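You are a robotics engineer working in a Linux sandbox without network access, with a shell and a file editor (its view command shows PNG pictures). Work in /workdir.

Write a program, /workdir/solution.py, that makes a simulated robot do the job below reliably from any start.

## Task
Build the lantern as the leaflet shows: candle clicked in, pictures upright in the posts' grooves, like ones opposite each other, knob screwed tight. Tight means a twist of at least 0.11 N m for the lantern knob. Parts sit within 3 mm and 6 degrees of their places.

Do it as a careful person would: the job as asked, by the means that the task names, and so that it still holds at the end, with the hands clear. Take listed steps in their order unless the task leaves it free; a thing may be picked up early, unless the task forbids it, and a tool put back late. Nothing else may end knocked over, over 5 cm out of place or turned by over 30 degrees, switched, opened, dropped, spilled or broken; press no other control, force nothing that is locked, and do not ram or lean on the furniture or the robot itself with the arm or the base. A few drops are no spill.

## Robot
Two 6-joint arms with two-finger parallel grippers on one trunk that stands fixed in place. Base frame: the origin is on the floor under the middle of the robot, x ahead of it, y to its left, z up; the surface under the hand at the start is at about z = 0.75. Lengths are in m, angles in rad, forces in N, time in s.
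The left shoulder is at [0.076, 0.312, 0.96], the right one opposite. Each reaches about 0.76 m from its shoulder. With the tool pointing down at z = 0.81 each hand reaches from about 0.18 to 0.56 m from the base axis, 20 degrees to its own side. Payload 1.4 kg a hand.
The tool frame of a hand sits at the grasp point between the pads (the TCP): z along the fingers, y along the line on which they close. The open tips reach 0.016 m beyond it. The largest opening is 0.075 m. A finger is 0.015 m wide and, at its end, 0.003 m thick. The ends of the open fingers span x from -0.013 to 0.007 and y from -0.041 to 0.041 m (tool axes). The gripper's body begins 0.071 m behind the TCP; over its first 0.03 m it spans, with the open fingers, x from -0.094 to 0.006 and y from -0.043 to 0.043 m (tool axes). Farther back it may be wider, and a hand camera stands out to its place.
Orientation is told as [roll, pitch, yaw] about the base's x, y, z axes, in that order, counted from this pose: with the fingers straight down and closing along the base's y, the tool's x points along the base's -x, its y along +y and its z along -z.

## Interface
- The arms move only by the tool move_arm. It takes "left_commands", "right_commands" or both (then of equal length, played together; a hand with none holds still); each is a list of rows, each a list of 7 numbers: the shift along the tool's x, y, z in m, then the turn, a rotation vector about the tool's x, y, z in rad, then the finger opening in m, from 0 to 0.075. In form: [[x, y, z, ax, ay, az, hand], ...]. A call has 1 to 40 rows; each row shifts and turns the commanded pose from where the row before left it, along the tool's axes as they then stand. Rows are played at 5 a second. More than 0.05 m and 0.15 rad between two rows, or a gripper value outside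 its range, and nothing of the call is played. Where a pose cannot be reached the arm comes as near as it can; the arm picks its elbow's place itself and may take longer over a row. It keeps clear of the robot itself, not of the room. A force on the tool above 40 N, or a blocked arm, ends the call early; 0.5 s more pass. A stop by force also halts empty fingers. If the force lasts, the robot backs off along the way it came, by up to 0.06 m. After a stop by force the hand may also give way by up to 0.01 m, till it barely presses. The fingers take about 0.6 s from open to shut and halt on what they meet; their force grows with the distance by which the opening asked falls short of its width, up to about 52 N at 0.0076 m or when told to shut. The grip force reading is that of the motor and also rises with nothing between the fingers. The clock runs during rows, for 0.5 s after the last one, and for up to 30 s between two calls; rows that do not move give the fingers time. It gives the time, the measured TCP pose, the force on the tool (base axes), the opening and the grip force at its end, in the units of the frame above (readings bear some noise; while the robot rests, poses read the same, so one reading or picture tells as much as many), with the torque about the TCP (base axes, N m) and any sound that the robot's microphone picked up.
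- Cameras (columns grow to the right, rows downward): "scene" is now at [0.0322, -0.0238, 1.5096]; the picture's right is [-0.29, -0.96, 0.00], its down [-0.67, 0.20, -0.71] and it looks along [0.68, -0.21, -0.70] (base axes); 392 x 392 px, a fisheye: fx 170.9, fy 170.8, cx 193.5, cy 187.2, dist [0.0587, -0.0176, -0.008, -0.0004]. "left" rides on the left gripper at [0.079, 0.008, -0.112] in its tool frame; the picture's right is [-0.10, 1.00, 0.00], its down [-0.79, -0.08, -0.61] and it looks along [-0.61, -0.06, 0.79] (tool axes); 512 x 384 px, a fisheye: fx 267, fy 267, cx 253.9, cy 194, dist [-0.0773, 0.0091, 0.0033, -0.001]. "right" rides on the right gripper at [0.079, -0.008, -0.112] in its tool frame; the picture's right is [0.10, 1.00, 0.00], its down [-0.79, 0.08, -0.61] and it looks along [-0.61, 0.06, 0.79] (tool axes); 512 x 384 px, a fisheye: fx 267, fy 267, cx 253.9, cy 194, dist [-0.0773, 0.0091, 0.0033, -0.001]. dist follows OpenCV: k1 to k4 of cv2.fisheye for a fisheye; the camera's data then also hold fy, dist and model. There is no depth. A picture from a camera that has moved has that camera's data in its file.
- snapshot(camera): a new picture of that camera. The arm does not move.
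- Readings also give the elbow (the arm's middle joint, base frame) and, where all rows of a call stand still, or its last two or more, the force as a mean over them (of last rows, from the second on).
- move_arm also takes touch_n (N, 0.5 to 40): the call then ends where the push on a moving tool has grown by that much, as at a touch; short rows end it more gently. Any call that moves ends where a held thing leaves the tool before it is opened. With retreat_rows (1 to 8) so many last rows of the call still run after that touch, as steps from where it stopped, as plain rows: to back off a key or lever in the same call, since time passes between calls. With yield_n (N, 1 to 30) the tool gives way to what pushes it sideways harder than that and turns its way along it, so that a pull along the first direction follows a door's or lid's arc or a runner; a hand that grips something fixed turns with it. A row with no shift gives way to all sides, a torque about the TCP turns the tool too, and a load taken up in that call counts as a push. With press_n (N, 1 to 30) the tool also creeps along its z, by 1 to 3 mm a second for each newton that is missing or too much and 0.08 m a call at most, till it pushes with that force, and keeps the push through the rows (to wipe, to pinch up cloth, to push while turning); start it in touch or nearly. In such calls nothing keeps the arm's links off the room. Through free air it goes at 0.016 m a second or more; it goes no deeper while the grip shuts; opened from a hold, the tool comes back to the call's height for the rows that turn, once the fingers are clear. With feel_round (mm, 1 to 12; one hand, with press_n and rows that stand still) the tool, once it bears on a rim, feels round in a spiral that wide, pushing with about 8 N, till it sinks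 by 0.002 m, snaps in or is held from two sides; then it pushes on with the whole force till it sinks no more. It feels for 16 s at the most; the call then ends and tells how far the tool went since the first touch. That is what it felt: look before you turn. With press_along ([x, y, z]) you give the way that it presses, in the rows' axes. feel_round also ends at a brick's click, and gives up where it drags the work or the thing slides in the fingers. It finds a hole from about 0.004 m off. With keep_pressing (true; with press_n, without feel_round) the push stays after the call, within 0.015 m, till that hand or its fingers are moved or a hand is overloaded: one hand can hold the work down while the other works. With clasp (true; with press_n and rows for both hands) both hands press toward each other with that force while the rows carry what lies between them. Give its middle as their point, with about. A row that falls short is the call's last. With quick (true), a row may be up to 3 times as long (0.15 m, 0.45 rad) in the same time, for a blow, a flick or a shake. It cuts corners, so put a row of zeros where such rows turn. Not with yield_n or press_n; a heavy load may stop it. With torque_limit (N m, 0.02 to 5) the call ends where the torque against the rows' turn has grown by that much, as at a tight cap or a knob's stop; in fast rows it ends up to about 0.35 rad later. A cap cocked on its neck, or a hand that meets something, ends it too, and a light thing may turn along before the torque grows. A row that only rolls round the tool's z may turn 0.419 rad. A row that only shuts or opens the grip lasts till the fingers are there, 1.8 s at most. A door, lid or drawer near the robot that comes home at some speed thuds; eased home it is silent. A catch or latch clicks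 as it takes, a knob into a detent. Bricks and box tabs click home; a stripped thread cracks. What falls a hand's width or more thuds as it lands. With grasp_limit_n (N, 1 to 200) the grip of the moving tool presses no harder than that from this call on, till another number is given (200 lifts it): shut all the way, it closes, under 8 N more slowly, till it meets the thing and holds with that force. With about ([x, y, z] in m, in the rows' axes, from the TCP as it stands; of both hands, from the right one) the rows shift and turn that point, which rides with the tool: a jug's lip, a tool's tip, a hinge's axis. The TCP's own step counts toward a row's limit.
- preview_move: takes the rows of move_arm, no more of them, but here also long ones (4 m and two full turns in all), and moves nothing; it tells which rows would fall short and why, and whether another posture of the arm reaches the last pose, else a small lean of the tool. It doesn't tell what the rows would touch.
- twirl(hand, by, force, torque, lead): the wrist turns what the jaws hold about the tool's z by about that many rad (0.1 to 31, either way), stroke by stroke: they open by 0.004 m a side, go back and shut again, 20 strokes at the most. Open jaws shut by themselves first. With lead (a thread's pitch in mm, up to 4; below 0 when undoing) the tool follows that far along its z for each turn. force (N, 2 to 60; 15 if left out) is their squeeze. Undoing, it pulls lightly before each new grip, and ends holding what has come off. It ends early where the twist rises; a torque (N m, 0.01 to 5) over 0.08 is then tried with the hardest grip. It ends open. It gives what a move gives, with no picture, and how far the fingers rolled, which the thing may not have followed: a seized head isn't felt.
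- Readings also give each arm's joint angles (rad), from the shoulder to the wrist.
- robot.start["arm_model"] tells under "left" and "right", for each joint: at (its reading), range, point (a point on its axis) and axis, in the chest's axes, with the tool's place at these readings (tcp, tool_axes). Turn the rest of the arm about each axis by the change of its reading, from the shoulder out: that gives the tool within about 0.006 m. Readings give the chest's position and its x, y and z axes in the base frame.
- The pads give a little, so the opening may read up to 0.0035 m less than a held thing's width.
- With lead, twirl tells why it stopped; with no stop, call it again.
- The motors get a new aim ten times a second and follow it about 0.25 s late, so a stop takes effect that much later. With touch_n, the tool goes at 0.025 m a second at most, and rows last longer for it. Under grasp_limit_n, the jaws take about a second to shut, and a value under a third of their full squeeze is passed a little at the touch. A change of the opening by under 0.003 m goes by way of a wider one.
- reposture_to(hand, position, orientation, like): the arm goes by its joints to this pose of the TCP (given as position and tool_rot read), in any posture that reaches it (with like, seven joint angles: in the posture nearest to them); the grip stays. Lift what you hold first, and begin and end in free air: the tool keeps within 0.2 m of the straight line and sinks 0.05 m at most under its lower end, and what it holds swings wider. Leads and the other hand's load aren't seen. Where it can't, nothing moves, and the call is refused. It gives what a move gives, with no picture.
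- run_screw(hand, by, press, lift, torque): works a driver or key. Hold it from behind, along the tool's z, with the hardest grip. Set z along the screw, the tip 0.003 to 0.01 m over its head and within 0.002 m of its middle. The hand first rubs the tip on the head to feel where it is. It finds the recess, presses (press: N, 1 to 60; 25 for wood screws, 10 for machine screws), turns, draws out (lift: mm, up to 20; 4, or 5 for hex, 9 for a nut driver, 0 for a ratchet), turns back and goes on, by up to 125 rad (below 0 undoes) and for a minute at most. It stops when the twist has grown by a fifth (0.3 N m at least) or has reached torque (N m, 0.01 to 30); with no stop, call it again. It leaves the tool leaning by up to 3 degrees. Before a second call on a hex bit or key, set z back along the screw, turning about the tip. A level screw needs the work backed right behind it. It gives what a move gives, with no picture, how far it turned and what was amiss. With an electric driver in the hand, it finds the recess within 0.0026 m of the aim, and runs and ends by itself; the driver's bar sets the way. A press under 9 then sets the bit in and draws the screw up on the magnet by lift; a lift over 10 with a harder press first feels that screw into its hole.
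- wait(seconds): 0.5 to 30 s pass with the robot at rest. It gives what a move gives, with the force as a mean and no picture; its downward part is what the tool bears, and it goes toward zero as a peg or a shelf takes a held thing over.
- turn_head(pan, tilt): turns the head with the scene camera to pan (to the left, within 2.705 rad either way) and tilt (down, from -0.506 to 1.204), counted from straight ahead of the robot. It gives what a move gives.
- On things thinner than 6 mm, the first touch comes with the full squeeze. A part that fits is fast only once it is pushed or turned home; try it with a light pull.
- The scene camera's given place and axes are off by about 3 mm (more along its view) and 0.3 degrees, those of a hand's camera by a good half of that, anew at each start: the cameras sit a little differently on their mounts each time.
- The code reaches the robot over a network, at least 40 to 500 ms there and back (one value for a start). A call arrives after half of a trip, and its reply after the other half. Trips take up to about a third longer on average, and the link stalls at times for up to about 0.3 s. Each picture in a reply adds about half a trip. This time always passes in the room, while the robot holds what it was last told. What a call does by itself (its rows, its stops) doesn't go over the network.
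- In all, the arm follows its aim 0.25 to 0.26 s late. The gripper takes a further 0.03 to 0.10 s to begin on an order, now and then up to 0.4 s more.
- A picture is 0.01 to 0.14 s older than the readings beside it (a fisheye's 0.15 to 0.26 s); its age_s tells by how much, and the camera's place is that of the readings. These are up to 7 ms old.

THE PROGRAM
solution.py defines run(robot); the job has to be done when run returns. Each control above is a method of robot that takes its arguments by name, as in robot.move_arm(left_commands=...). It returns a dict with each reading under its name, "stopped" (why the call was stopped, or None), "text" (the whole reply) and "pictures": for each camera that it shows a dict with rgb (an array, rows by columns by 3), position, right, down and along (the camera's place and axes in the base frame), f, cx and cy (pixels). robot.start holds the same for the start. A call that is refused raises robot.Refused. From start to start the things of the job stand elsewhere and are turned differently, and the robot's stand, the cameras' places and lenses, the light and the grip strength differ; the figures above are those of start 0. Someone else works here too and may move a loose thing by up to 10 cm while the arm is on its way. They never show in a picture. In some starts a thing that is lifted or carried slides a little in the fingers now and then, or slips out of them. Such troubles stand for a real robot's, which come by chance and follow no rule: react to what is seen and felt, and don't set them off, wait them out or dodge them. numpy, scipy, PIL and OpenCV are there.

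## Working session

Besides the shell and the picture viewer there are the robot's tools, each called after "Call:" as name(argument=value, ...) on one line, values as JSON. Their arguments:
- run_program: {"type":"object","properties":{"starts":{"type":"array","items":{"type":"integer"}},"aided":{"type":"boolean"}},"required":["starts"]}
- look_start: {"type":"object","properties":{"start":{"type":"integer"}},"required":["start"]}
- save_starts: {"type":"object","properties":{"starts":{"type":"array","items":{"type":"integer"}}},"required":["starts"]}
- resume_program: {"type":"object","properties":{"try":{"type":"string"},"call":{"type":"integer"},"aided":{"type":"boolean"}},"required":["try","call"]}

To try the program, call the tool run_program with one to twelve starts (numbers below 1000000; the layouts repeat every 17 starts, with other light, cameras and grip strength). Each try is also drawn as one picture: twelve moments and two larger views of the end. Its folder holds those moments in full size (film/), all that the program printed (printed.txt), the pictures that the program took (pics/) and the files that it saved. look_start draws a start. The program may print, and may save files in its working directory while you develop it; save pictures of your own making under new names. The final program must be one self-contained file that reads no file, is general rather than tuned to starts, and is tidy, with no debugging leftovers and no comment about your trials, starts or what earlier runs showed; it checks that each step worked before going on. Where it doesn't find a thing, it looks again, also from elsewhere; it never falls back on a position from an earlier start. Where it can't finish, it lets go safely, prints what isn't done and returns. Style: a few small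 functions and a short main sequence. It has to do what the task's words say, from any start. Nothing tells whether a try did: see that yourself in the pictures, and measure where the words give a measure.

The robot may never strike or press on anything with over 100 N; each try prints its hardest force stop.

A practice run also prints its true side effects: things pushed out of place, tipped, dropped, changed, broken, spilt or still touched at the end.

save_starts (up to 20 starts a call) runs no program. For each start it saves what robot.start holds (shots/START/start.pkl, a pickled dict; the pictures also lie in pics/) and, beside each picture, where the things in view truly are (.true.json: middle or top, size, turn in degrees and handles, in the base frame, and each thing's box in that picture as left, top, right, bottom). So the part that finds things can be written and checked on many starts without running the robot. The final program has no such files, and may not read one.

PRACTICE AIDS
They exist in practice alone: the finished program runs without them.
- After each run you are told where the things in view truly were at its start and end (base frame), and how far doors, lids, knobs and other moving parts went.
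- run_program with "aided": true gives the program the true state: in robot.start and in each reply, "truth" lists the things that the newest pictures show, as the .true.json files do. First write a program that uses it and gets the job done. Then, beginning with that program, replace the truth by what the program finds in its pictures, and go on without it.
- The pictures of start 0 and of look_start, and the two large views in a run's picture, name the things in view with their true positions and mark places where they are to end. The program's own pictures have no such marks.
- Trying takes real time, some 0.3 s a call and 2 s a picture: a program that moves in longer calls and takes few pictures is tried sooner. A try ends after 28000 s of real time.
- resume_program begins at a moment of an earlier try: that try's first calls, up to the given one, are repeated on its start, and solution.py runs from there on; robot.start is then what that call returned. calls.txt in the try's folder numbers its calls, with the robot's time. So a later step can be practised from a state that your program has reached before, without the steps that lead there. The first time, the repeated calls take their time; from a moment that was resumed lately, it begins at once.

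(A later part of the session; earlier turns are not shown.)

```bash
cd /workdir; ls; wc -l src/*.py; cat src/g_build.py
```

```text
dev
pics
runs
shots
solution.py
src
start0
  130 src/a_geometry.py
  149 src/b_shapes.py
  100 src/c_view.py
  180 src/d_world.py
  174 src/e_arm.py
  279 src/f_bench.py
  438 src/g_build.py
  141 src/h_job.py
 1591 total


# ---------------------------------------------------------------- taking and putting down

# floor: lowest height of the fingertips on the part, width: between them (mm); step: turn between its grips,
# alike: turn after which it fits its seat again (degrees); entry: height over the seat at which it meets it,
# clear: height at which it is free all round (mm); push: force that takes it home (N).
# A close fit is started askew: the part leans by cock (degrees), so that its corner (mm) dips in first,
# this far short of its place (mm), and is dragged (N) till that corner meets the walls.
Kind = collections.namedtuple('Kind', 'floor width step alike entry clear push corner cock short drag',
                              defaults=[(0, 0, 0), 0, 0, 0])
PANEL = Kind(80, 3, 180, 180, 100.5, 112, 3)
KINDS = {'base': Kind(22.5, 41, 15, 90, 0, 0, 0), 'candle': Kind(15.5, 34, 15, 15, 9.5, 10, 18),
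         'post': Kind(88, 16, 90, 360, 11, 11, 3, (3.4, 3.4, 0), 7, 2.5, 1),
         'blossom panel': PANEL, 'fish panel': PANEL, 'top frame': Kind(50, 13.6, 90, 90, 11, 11, 6),
         'large roof': Kind(23.5, 34, 90, 90, 42, 78, 3, (-7, -7, 22), -4, 2, 0.5),
         'small roof': Kind(19.5, 26, 90, 90, 10, 42, 3, (-7, -7, 18), -4, 2, 0.5),
         'knob': Kind(10.5, 28, 15, 15, 13.5, 13, 2)}


def grip_pose(kind, yaw, tilt, lean=0):
    """The tool's pose in the axes of a part that it holds."""
    height = kind.floor + 8.5 * (np.cos(tilt * DEG) + abs(np.sin(tilt * DEG)))
    return tool(0, 0, height * MM, yaw * DEG, 0) @ turn(0, lean * DEG) @ turn(1, -tilt * DEG) @ inv(PINCH)


def has_hold(arm, part):
    """Do the shut fingers stand as far apart as the part is wide?"""
    width = KINDS[part.name].width * MM
    return max(0.5 * MM, width - 7 * MM) < arm.opening < width + 3 * MM


class Seat:
    """Where a part belongs: a pose in a thing's axes, or on the table; posts are those that take the part."""

    def __init__(self, holder, local, posts=()):
        self.holder, self.local, self.posts = holder, local, posts

    @property
    def pose(self):
        T = self.local if self.holder is None else self.holder.pose @ self.local
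        if len(self.posts) < 4:
            return T
        tops = np.array([put(inv(T) @ post.pose, [0, 0, 0.12])[:2] @ [1, 1j] for post in self.posts])
        return T @ at(tops.mean().real, tops.mean().imag, 0, np.angle(-((tops - tops.mean()) ** 4).sum()) / 4)

    def over(self, part, height):
        """The tool pose that has the held part this many mm over the seat."""
        return self.pose @ at(z=height * MM) @ inv(part.local)

    def miss(self, part):
        """The part's place in the seat's axes, in mm."""
        return (inv(self.pose) @ part.pose)[:3, 3] / MM


class Carrier(Bench):
    """Takes parts and stands them on the table."""

    def holds(self, arm, part, pose, lift, leans=(0,)):
        """The grips (yaw and tilt) with which the arm can hold the part at this pose, with their cost and lean."""
        kind, found, obstacles = KINDS[part.name], {}, self.obstacles(arm, [self.other(arm), *part.family()])
        hand = hand_shape(round(kind.width + 22))
        for yaw, tilt, lean in itertools.product(range(0, 360, kind.step), range(0, 51, 5 if kind.step > 15 else 10), leans):
            T = pose @ grip_pose(kind, yaw, tilt, lean)
            if (yaw, tilt) in found and found[yaw, tilt][0] < 3 or leeway(backward(arm.side, T)) < -0.3:
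                continue
            cost = max(strain(arm.joints_for(U)) for U in (T, T @ BACK, at(z=lift) @ T)) + abs(lean) / 2
            room = cost < np.inf and gap([(hand, T), (hand, T @ BACK)], obstacles, 12 * MM)
            if room > 1.5 * MM:
                found[yaw, tilt] = min(found.get((yaw, tilt), (np.inf,)), (cost + 4 * MM / room + ((tilt - 25) / 30) ** 2, lean))
        return found

    def plan(self, part, pose):
        """The best way to get the part to the pose: cost, arm, grip, the same with its lean, and the part's turn in its seat."""
        kind, options = KINDS[part.name], []
        for arm in self.arms:
            takes = self.holds(arm, part, part.pose, 25 * MM, (0, 3, -3, 6, -6, 9, -9) if kind is PANEL else (0,))
            puts = takes and self.holds(arm, part, pose, (kind.clear + 12) * MM)
            crossing = arm.side * (pose[1, 3] - part.pose[1, 3]) > 0.03 and part is not self.base
            options += [(takes[a][0] + puts[b][0] + 1.5 * crossing, arm, a, takes[a][1], b[0] - a[0]) for a in takes for b in puts
                        if a[1] == b[1] and (b[0] - a[0]) % kind.alike == 0]
        if not options:
            return np.inf, None, None, None, None
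        cost, arm, grip, lean, spin = min(options, key=lambda o: o[0])
        return cost, arm, grip_pose(kind, *grip), grip_pose(kind, *grip, lean), turn(2, spin * DEG)

    def take(self, part, seat):
        """Grips the part so that it can go to the seat, and lifts it."""
        kind = KINDS[part.name]
        _, arm, grip, leaning, spin = self.plan(part, seat.pose)
        if arm is None:
            raise Failed(f'no grip takes the {part.name} to its place')
        if gap([(hand_shape(75), part.pose @ leaning @ BACK)], [(hand_shape(75), self.other(arm).pose)], 0.08) < 0.08:
            self.park(self.other(arm))
        arm.grip = (kind.width + 22) * MM
        self.travel(arm, part.pose @ leaning @ BACK)
        for offset in (at(z=-20 * MM), np.eye(4)):
            self.expect(arm, [part, self.rack] if part.parent is self.rack else [part])
            arm.line(part.pose @ leaning @ offset)
        arm.settle(part.pose @ leaning, PINCH[:3, 3], 1.2 * MM)
        arm.fingers(0)
        if not has_hold(arm, part):
            arm.fingers((kind.width + 22) * MM)
            arm.withdraw()
            raise Failed(f'the fingers missed the {part.name}')
        seat.local = seat.local @ spin
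        self.lift(part, arm, grip)

    def lift(self, part, arm, grip):
        """Lifts the gripped part. A post that takes the rack along is put back."""
        origin, start = Seat(part.parent, part.local), arm.pose
        top = at(z=(25 if origin.holder in (None, self.rack) else KINDS[part.name].clear + 12) * MM) @ start
        part.set(arm, inv(grip), spread(0, 0, 0, 0, 0, 10 * (part is self.base)))
        part.loosen(in_fingers(part, 1.5, 0.3, 1.5, 0.7, 2, 0.7))
        arm.line(top, free=False)
        self.rack.loosen(spread(2, 2, 0, 0, 0, 0.7) * (origin.holder is self.rack))
        if missing(self.check_hold(part), [self.rack]) and origin.holder is self.rack and part in self.posts:
            arm.line(start, free=False)
            if arm.pose[2, 3] < start[2, 3] + 5 * MM:
                self.release(part, origin)
                raise Failed('the post sticks in the rack')
            arm.line(top, free=False)

    def check_hold(self, part, watched=False):
        """Sees how the part sits in the fingers, even if it has slid. Of a panel only the other hand's camera can tell that."""
        if not has_hold(part.parent, part):
            raise Failed(f'the {part.name} has slipped out')
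        blind = part in self.panels and not watched
        for slide in (1, 5):
            part.loosen(in_fingers(part, 1, 0.1, 1, 0.2, 2, 0.2) * (0 if blind else slide ** 2))
            views = [self.look(arm) for arm in (self.other(part.parent), part.parent)[not watched:]]
            if blind or not missing(views, [part]):
                return views
        raise Failed(f'the {part.name} does not show in the fingers')

    def release(self, part, seat):
        """Lets go of the part and draws the hand back."""
        arm, foot = part.parent, part.pose
        arm.relax()
        arm.fingers((KINDS[part.name].width + 20) * MM)
        if seat.holder:
            part.set(seat.holder, seat.local, spread(1, 1, 1, 0.7, 0.7, 2))
        else:
            part.stand(foot, UPRIGHT, spread(4, 4, 2, 0.1, 0.1, 3))
        arm.withdraw()

    def set_down(self, part, seat):
        """Stands the held part on the table."""
        arm = part.parent
        self.travel(arm, seat.over(part, 15))
        with contextlib.suppress(Failed):
            self.check_hold(part)
        arm.settle(seat.over(part, 8), part.local[:3, 3], 1.5 * MM, 2)
        arm.line(seat.over(part, -8), free=False)
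        self.release(part, seat)
        if not self.look(arm).seen.get(part):
            self.locate(part)


# ---------------------------------------------------------------- putting in

TRIES = 14
# A panel enters the grooves from the side, while it reaches down to this height over its seat (mm): one edge
# pushes a post back and sweeps over its face till the post drops onto it; then the other edge does the same.
# The stops on the way: mm along the panel, mm outward, and degrees by which the other edge is swung out.
LATCH_HEIGHT = 86
LATCH_STOPS = [(-9, 2, 12), (0.5, 3.5, 12), (0.5, -4, 12), (9.5, 0, 12), (9.5, 0, 3), (0, 0, 3), (0, -4, 0), (0, 3.5, 0)]


def scatter(attempt):
    """A small shift of the aim, which spirals out from try to try."""
    return at(*0.45 * MM * np.sqrt(attempt) * np.array([np.cos(2.4 * attempt), np.sin(2.4 * attempt)]))


def askew(part, seat, side, height, short=1.0):
    """The tool pose that has the part leaning to this side, with its corner this many mm over the rim."""
    kind = KINDS[part.name]
    corner, (x, y) = at(*np.r_[side, 1] * kind.corner * MM), side * kind.cock * DEG
    place = at(*-short * side * kind.short * MM, (kind.entry + height) * MM)
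    return seat.pose @ place @ corner @ turn(1, x) @ turn(0, -y) @ inv(part.local @ corner)


def swung(part, seat, end, along, out, angle, height=LATCH_HEIGHT):
    """The tool pose that has a panel at one of LATCH_STOPS, with this end (1 or -1) leading."""
    outward = np.sign(seat.local[:2, 3] @ seat.local[:2, 1])
    edge = at(end * (41.5 + along) * MM, outward * out * MM, height * MM, -end * outward * angle * DEG)
    return seat.pose @ edge @ at(-end * 41.5 * MM) @ inv(part.local)


class Builder(Carrier):
    """Puts parts in their seats."""

    def easiest(self, part, choices, poses, extra=lambda choice: 0):
        """The choices in the order of how well the hand that holds the part gets to their poses."""
        arm, obstacles = part.parent, self.obstacles(part.parent, [self.other(part.parent)])
        return sorted(choices, key=lambda choice: extra(choice) + max(
            min(strain(arm.joints_for(T)), 9) + 9 * (gap(self.bodies(arm, T)[:1], obstacles) < 3 * MM) for T in poses(choice)))

    def sides(self, part, seat):
        """The sides to which the part can be dragged, the best first: away from the shoulder it slides most easily."""
        inward = unit(put(inv(seat.pose), [0.06, 0.3 * part.parent.side, 0])[:2])
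        return self.easiest(part, CORNERS, lambda side: [askew(part, seat, side, 0)], lambda side: 3 * side @ inward)

    def ends(self, part, seat):
        return self.easiest(part, (1, -1), lambda end: [swung(part, seat, end, *LATCH_STOPS[0], h) for h in (LATCH_HEIGHT, 120)])

    def watch(self, part, seat, swing=0.0):
        """Points the free hand's camera at the seat, clear of the other hand's way."""
        arm, kind = part.parent, KINDS[part.name]
        poses = [seat.over(part, h) for h in (kind.clear + 12, kind.entry / 2, 0)]
        if kind is PANEL:
            poses.append(swung(part, seat, self.ends(part, seat)[0], *LATCH_STOPS[0]))
            swing = swing / 2 + np.clip(wrap(heading(seat.pose) + np.pi / 2 - self.other(arm).bearing(seat.pose[:3, 3]), np.pi), -0.3, 0.3)
        else:
            poses += [askew(part, seat, side, 3) for side in self.sides(part, seat)[:2]]
        way = [(self.bodies(arm, T)[0][0].grown(self.elbow_room), T) for T in poses] + self.bodies(arm, poses[0])
        try:
            view = self.face(self.other(arm), put(seat.pose, [0, 0, (kind.entry + kind.corner[2]) * MM]), 20 * DEG, swing, way)
        except Failed:
            return self.park(self.other(arm))
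        if not any(view.seen.get(thing) for thing in seat.holder.family()):
            self.locate(self.base)
            self.park(self.other(arm))

    def observe(self, part):
        """Looks with both cameras, allowing for the lantern having given way to a touch."""
        self.base.loosen(spread(2, 2, 0, 0, 0, 1.5))
        if missing(self.check_hold(part, watched=True), self.base.family()):
            raise Failed('the lantern is not where it was')

    def align(self, part, target, tolerance=1.1 * MM):
        """Brings the held part to where target() has the tool, as both hand cameras see it."""
        arm, corner = part.parent, np.multiply(KINDS[part.name].corner, [0, 0, MM])
        arm.line(at(z=3 * MM) @ target())
        for _ in range(3):
            arm.settle(target(), put(part.local, corner), tolerance, 3)
            self.observe(part)
            if norm((put(part.pose, corner) - put(target() @ part.local, corner))[:2]) < 1.2 * tolerance:
                return

    def sunk(self, part, seat):
        return seat.miss(part)[2] < KINDS[part.name].entry - 3 and norm(seat.miss(part)[:2]) < 8

    def tap(self, part, seat, attempt):
        """Lowers the part straight onto its seat, a few times, till it sinks."""
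        arm, kind, origin = part.parent, KINDS[part.name], part.local[:3, 3]
        self.align(part, lambda: scatter(attempt) @ seat.over(part, kind.entry + 3))
        for again in range(3):
            if again:
                arm.line(scatter(attempt + again) @ seat.over(part, kind.entry + 8), free=False)
                arm.settle(scatter(attempt + again) @ seat.over(part, kind.entry + 3), origin, tries=2)
            low = at(z=(kind.entry - 6 - seat.miss(part)[2]) * MM) @ arm.pose
            arm.line(low, step=3 * MM, free=False)
            arm.press(origin, (low, [0, 0, -1.5]), rows=3)
            if self.sunk(part, seat):
                return True

    def drag(self, part, seat, attempt):
        """Sets the part on the rim askew, drags it to the walls and stands it up; if it doesn't sink, stirs it."""
        arm, kind, side = part.parent, KINDS[part.name], self.sides(part, seat)[int(attempt % 3 == 2)]
        self.align(part, lambda: scatter(attempt) @ askew(part, seat, side, kind.clear - kind.entry + 3))
        corner, low = put(part.local, np.r_[side, 1] * kind.corner * MM), seat.over(part, kind.entry - 4)
        down, pull = np.array([0, 0, -2.0]), seat.pose[:3, :2] @ (side * kind.drag)
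        rise = (put(arm.pose, corner) - put(askew(part, seat, side, 0), corner))[2]
        arm.line(at(z=-rise - 4.5 * MM) @ arm.pose, step=3 * MM, free=False)
        arm.press(corner, (askew(part, seat, side, -3, 0), down + pull), (low, down + 0.7 * pull), (low, down + pull / 2))
        if not self.sunk(part, seat) and norm(seat.miss(part)[:2]) < 5:
            arm.press(corner, *[(seat.pose @ turn(2, 2.5 * DEG * np.sin(1.6 * a)) @ inv(seat.pose) @ low,
                                 down + pull / 3 + 0.07 * a * np.array([np.cos(a), np.sin(a), 0])) for a in np.arange(0, 13, 0.8)], rows=2)
        return self.sunk(part, seat)

    def latch(self, part, seat, attempt):
        """Works a panel's edges into the two grooves, and sees that both posts go along with it."""
        arm, end = part.parent, self.ends(part, seat)[int(attempt % 3 == 2)]
        self.align(part, lambda: swung(part, seat, end, *LATCH_STOPS[0], PANEL.entry + 10), 2 * MM)
        stops = [swung(part, seat, end, *stop) for stop in LATCH_STOPS]
        arm.line(stops[0])
        arm.line(*stops[1:], step=2 * MM, free=False)
        return self.in_grooves(part, seat)

    def in_grooves(self, part, seat):
        """Do both edges of the held panel lie in the grooves of their posts, however these lean?"""
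        places = [post.local for post in seat.posts]
        for post in seat.posts:
            post.loosen(spread(0.2, 0.2, 0.1, 2, 2, 2))
        try:
            self.observe(part)
            mouths = [put(inv(part.pose) @ post.pose, [0, 0, 0.106]) / MM for post in seat.posts]
            return all(abs(x) < 49 and abs(y) < 2.2 for x, y, _ in mouths)
        finally:
            for post, place in zip(seat.posts, places):
                post.set(self.base, place, spread(0.4, 0.4, 0.3, 0.7, 0.7, 2))

    def clicked(self):
        return self.sounds[-1:] == ['snap']

    def push_home(self, part, seat, attempt):
        """Pushes the started part down, and tells whether it has come home: the candle by its click, a panel by its depth, others by sight."""
        arm, kind, home = part.parent, KINDS[part.name], seat.over(part, 0)
        arm.line(home, step=5 * MM, free=False)
        arm.press(part.local[:3, 3], (home, [0, 0, -kind.push * (1 + 0.2 * min(attempt, 2))]), (home, [0, 0, -1]), rows=4)
        arm.relax()
        if part is self.candle:
            return self.clicked() or attempt >= 2       # a candle that does not click is let go and gripped anew
        if kind is not PANEL:
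            self.observe(part)
        return self.sunk(part, seat) and seat.miss(part)[2] < 4

    def check_seated(self, part, seat):
        """Sees that the part has stayed in its seat; in doubt, from one more side."""
        self.base.loosen(spread(2, 2, 0, 0, 0, 1.5))
        views, slack = [self.look(arm) for arm in self.arms], 4.5 if part in self.panels else 2.7
        if part is self.candle and not self.clicked():
            raise Failed('the candle has not clicked in')
        for arm in (*self.arms, None):
            if part is self.candle or any(view.seen.get(part) for view in views) and norm(seat.miss(part)) < slack:
                return
            if arm:
                self.park(self.other(arm))
                views = [self.face(arm, put(seat.pose, part.shape.middle), 30 * DEG)]
        raise Failed(f'the {part.name} does not sit in its place')

    def insert(self, part, seat):
        """Carries the held part to its seat and puts it in. Where it stays on the rim, it is lifted and aimed again."""
        arm, kind = part.parent, KINDS[part.name]
        start = self.latch if kind is PANEL else self.drag if kind.drag else self.tap
        self.watch(part, seat)
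        self.travel(arm, seat.over(part, kind.clear + 12))
        for attempt in range(TRIES):
            if attempt % 4 == 3:
                self.watch(part, seat, 0.6 * (-1) ** (attempt // 4))
            self.observe(part)
            if start(part, seat, attempt) and self.push_home(part, seat, attempt):
                self.release(part, seat)
                return self.check_seated(part, seat)
            self.raise_clear(part, seat)
        raise Failed(f'the {part.name} does not go in')

    def raise_clear(self, part, seat):
        """Lifts the held part straight out of its seat."""
        arm, rise = part.parent, KINDS[part.name].clear + 8 - seat.miss(part)[2]
        if rise > 0 and norm(seat.miss(part)[:2]) < 40:
            arm.relax()
            arm.line(at(z=rise * MM) @ arm.pose, free=False)
            self.base.loosen(spread(2, 2, 0, 0, 0, 1.5))


# ---------------------------------------------------------------- the knob

TWIST = 0.2                          # N m that count as tight: 0.11, and the joints' friction on top
NOTCH = 10 * DEG                     # from one pose of a stroke to the next
SQUEEZE = 26                         # N on the knob, so that the fingers slip before the thread is harmed


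class Screwer(Builder):
    """Screws the knob on, in strokes about its axis."""

    def stroke(self, arm, holds, lift=5 * MM):
        """The longest run of tool poses that turns the knob clockwise with one of these holds, the flatter the worse."""
        axis, obstacles, runs = at(*self.frame.pose[:2, 3]), self.obstacles(arm, [self.other(arm), self.knob]), []

        def fits(T):
            return (strain(arm.joints_for(T)) < 3 and strain(arm.joints_for(at(z=lift) @ T)) < 5
                    and gap([(hand_shape(45), T)], obstacles) > 4 * MM)

        for T in holds:
            first = arm.bearing(axis[:3, 3]) + 90 * DEG - heading(T @ DOWN)
            for good, run in itertools.groupby([axis @ turn(2, first - k * NOTCH) @ inv(axis) @ T for k in range(19)], fits):
                run = list(run)[:16]
                runs += [(len(run) - np.arccos(min(1, -T[2, 2])) / (5 * DEG), run)] if good and len(run) > 3 else []
        if not runs:
            raise Failed('the hand cannot turn the knob')
        return max(runs, key=lambda r: r[0])[1]

    def start_thread(self, knob, seat):
        """Sets the held knob on the stud and turns it, till the thread holds it against a light pull."""
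        arm = knob.parent
        for attempt in range(TRIES):
            run = self.stroke(arm, [seat.over(knob, 8)], 20 * MM)
            seat.local = seat.local @ turn(2, heading(inv(seat.pose) @ run[0] @ knob.local))
            self.watch(knob, seat, 0.5 * (attempt % 3 - 1) * (attempt > 0))
            self.travel(arm, seat.over(knob, 24))
            self.check_hold(knob)
            if any(self.tap(knob, seat, attempt + again) for again in range(3)):
                self.park(self.other(arm))
                arm.line(*[seat.pose @ at(z=8 * MM, yaw=-k * NOTCH) @ inv(knob.local) for k in range(1, len(run))],
                         step=14 * MM, free=False, push=2)
                arm.line(at(z=8 * MM) @ arm.pose, free=False)
                self.frame.loosen(spread(2, 2, 2, 1, 1, 3))
                self.check_hold(knob)
                if seat.miss(knob)[2] < 11:
                    arm.line(at(z=-3 * MM) @ arm.pose, free=False)
                    self.let_go(arm, seat, 7.5)
                    return arm
            self.raise_clear(knob, seat)
        raise Failed('the knob does not take the thread')

    def let_go(self, arm, seat, height):
        """Opens the fingers round the knob, which stays on the stud at about this height (mm)."""
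        arm.relax()
        arm.fingers(0.045)
        self.knob.set(self.frame, seat.local @ at(z=height * MM), spread(0.5, 0.5, 1, 0.5, 0.5, 0))
        self.frame.loosen(spread(1, 1, 1, 0.5, 0.5, 2))

    def regrip(self, arm):
        """Turns the open hand back, looks, grips the knob anew, and gives the poses of the next stroke."""
        def run():
            return self.stroke(arm, [at(*self.knob.pose[:3, 3]) @ grip_pose(KINDS['knob'], 0, tilt) for tilt in range(0, 46, 5)])

        poses = run()
        nearest = np.argmin([norm(untwist(inv(arm.pose) @ T)[3:]) for T in poses])
        if norm(untwist(inv(arm.pose) @ poses[nearest])[:3]) > 25 * MM:
            self.park(self.other(arm))
            self.travel(arm, poses[0] @ BACK)
            self.look(arm)
            poses, nearest = run(), 0
        arm.line(*poses[nearest::-3], poses[0], step=24 * MM)
        self.base.loosen(spread(2, 2, 0, 0, 0, 8))
        self.expect(arm, [self.knob])
        poses = run()
        arm.settle(poses[0], PINCH[:3, 3], 2 * MM, 2)
        arm.fingers(0, SQUEEZE)
        if not has_hold(arm, self.knob):
            raise Failed('the fingers missed the knob')
        return poses

    def tighten(self, arm, seat):
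        """Turns the started knob till it lies on the roof and two strokes have ended with the full twist on it."""
        tight = 0
        for _ in range(50):
            poses, height = self.regrip(arm), seat.miss(self.knob)[2]
            with contextlib.suppress(Failed):
                arm.line(*poses[1:], step=(12 if height < 2.5 else 20) * MM, free=False, push=6 if height < 2.5 else 2)
                tight += arm.torque >= TWIST and height < 3
            self.let_go(arm, seat, max(0, height - len(poses) / 36))
            if tight == 2:
                return arm.withdraw()
        raise Failed('the knob does not come tight')
```

```bash
cd /workdir; cat src/h_job.py; cat dev/b.sh dev/build.py
```

```text
# ---------------------------------------------------------------- the lantern

SIDES = [turn(2, k * np.pi / 2) @ at(0, PITCH * MM, 0.0215) for k in range(4)]
POST_PLACES = [turn(2, k * np.pi / 2) @ at(-PITCH * MM, -PITCH * MM, 0.0102) for k in range(4)]


class Lantern(Screwer):
    """The leaflet's steps."""

    def attempt(self, part, seat, put_in):
        """Takes the part and puts it in; after a mishap it finds the part again and starts over."""
        self.elbow_room = ELBOW_ROOM
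        for _ in range(5):
            try:
                if part.parent not in self.arms:
                    self.take(part, seat)
                return put_in(part, seat)
            except Failed as trouble:
                print(trouble)
                with contextlib.suppress(Failed):
                    self.recover(part, seat)
        raise Failed(f'the {part.name} is not in its place')

    def recover(self, part, seat):
        """Gets clear with a part that is still in the fingers; looks for any other."""
        arm, rests = part.parent, [UPRIGHT] + [LYING[name] for name in LYING if name == part.name]
        if arm in self.arms:
            if has_hold(arm, part):
                return self.raise_clear(part, seat)
            part.stand(part.pose, UPRIGHT, spread(6, 6, 2, 0.1, 0.1, 4))
            part.sighted = False
            arm.line(at(z=0.02) @ arm.pose)
        self.locate(self.rack if part.parent is self.rack else part, rests)

    def crowding(self, pose):
        """The loose parts that would be in the way of the base at this pose."""
        loose = (self.large, self.frame, self.small, self.candle, self.knob)
        return [p for p in loose if gap([(self.base.shape, pose)], [(p.shape, p.pose)], 0.04) < 0.035]

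    def awkwardness(self, pose):
        """How hard it would be to get at the base at this pose, and to slide the panels in."""
        if gap([(self.base.shape, pose)], [(self.rack.shape, self.rack.pose)]) < 8 * MM or put(pose, self.base.shape.points)[:, 0].min() < self.edge:
            return np.inf
        grips = [at(z=0.125) @ grip_pose(PANEL, yaw, tilt) for yaw in (0, 180) for tilt in (15, 30, 40)]
        worst = max(min(strain(backward(1, pose @ side @ grip)) for grip in grips) for side in SIDES)
        return worst + 12 * max(0, norm(pose[:2, 3] - [0.06, -0.3]) - 0.42) + sum(0.4 if p is self.candle else 0.6 for p in self.crowding(pose))

    def place_base(self):
        """Brings the base to a place beside the rack where both hands can work on it."""
        x0, y0 = max(self.edge + 0.08, 0.28), self.rack.pose[1, 3]
        places = [at(x0 + x, y0 - y, TABLE, yaw * DEG) for x in np.arange(0, 0.2, 0.02) for y in (0.195, 0.21, 0.225) for yaw in range(-30, 31, 10)]
        best = min(places, key=self.awkwardness)
        if self.awkwardness(self.base.pose) < self.awkwardness(best) + 0.3:
            best = self.base.pose
        for part in self.crowding(best):
            self.put_aside(part)
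        if norm(best - self.base.pose) > 0.05:
            self.attempt(self.base, Seat(None, best), self.set_down)

    def put_aside(self, part):
        """Stands a part on a free spot of the table, as far left of the rack as need be."""
        def effort(T):
            return strain(part.parent.joints_for(T @ inv(part.local))) if part.parent in self.arms else self.plan(part, T)[0]

        spots = itertools.product((0.09, 0.16, 0.23, 0.3), (0.26, 0.34, 0.42), [0])
        if part.parent in self.arms:
            spots = itertools.product((0.1, 0.16, 0.22), np.arange(-0.7, 0.45, 0.08), np.arange(0, 6.2, 0.5))
        obstacles = [(t.shape, t.pose) for t in self.things() if t.name in SEEN and t is not part]
        places = [at(self.edge + x, self.rack.pose[1, 3] + y, TABLE, yaw) for x, y, yaw in spots]
        places = [T for T in places if gap([(part.shape, T)], obstacles, 0.04) >= 0.04]
        if not places:
            raise Failed(f'there is no room for the {part.name}')
        self.attempt(part, Seat(None, min(places, key=effort)), self.set_down)

    def insert_candle(self):
        self.attempt(self.candle, Seat(self.base, at(z=0.022)), self.insert)

    def insert_posts(self):
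        """Each post goes to the corner at which its grooves face inward with the least turn; the far ones go first."""
        cost = [[self.plan(post, self.base.pose @ place)[0] for place in POST_PLACES] for post in self.posts]
        order = min(itertools.permutations(range(4)), key=lambda o: sum(min(cost[i][k], 99) for k, i in enumerate(o)))
        self.posts = [self.posts[i] for i in order]
        for k in sorted(range(4), key=lambda k: -norm((self.base.pose @ POST_PLACES[k])[:2, 3] - [0.06, 0.3])):
            self.attempt(self.posts[k], Seat(self.base, POST_PLACES[k]), self.insert)

    def insert_panels(self):
        """The blossom panels go in opposite each other, then the fish panels."""
        free = list(range(4))
        for name in ('blossom panel', 'fish panel'):
            pair = [panel for panel in self.panels if panel.name == name]
            cost = {(p, k): min(self.plan(p, self.base.pose @ SIDES[k])[0], 99) for p in pair for k in free}
            first = min(free, key=lambda k: cost[pair[0], k] + cost[pair[1], (k + 2) % 4])
            for panel, k in zip(pair, (first, (first + 2) % 4)):
                free.remove(k)
                self.attempt(panel, Seat(self.base, SIDES[k], [self.posts[(k + 2) % 4], self.posts[(k + 3) % 4]]), self.insert)

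    def put_on_top(self):
        self.attempt(self.frame, Seat(self.base, at(z=0.122), self.posts), self.insert)
        self.attempt(self.large, Seat(self.frame, at(z=0.011)), self.insert)
        self.attempt(self.small, Seat(self.frame, at(z=0.047)), self.insert)

    def screw_knob(self):
        """A knob that is on its thread is not taken off again after a mishap."""
        seat = Seat(self.frame, at(z=0.077))
        for _ in range(4):
            if self.knob.parent is not self.frame:
                arm = self.attempt(self.knob, seat, self.start_thread)
            try:
                return self.tighten(arm, seat)
            except Failed as trouble:
                print(trouble)
                with contextlib.suppress(Failed):
                    arm.fingers(0.045)
                    arm.withdraw()
                    self.recover(self.knob, seat)
        raise Failed('the knob is not tight')

    def clear_hands(self):
        """Sets down what is still held and takes both hands away from the work."""
        for part in [t for t in self.things() if t.name in KINDS and t.parent in self.arms]:
            with contextlib.suppress(Failed):
                self.put_aside(part)
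        for arm in self.arms * 2:
            with contextlib.suppress(Failed):
                self.park(arm)


def run(robot):
    lantern = Lantern(robot)
    steps = [lantern.survey, lantern.place_base, lantern.insert_candle, lantern.insert_posts,
             lantern.insert_panels, lantern.put_on_top, lantern.screw_knob]
    try:
        while steps:
            steps[0]()
            del steps[0]
        print('The lantern is built.')
    except (Failed, robot.Refused) as trouble:
        print(f'Stopped, as {trouble}. Not done:', ', '.join(step.__name__.replace('_', ' ') for step in steps))
    lantern.clear_hands()
# usage: [EXP=dev/x.py] b.sh "steps" [checkpoint.pkl or st/NNN.pkl]
cd /workdir; python3 dev/build.py dev/draw.py dev/hooks.py $EXP "def run(robot): dev_run(robot,'$1'.split())"
[ -n "$2" ] && python3 -c "
import zlib,base64,pickle
d=pickle.load(open('$2','rb'));d=d[0] if isinstance(d,tuple) else d
open('solution.py','a').write('CK='+repr(base64.b85encode(zlib.compress(pickle.dumps(d))))+'\n');print('resume at call',d['n'])"
true
import sys,glob
src=''.join(open(f).read() for f in sorted(glob.glob('/workdir/src/[a-z]_*.py')))
for f in sys.argv[1:]: src+='\n'+(open(f).read() if f.endswith('.py') else f+'\n')
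compile(src,'solution.py','exec');open('/workdir/solution.py','w').write(src);print(len(src.split('\n')),'lines')
```

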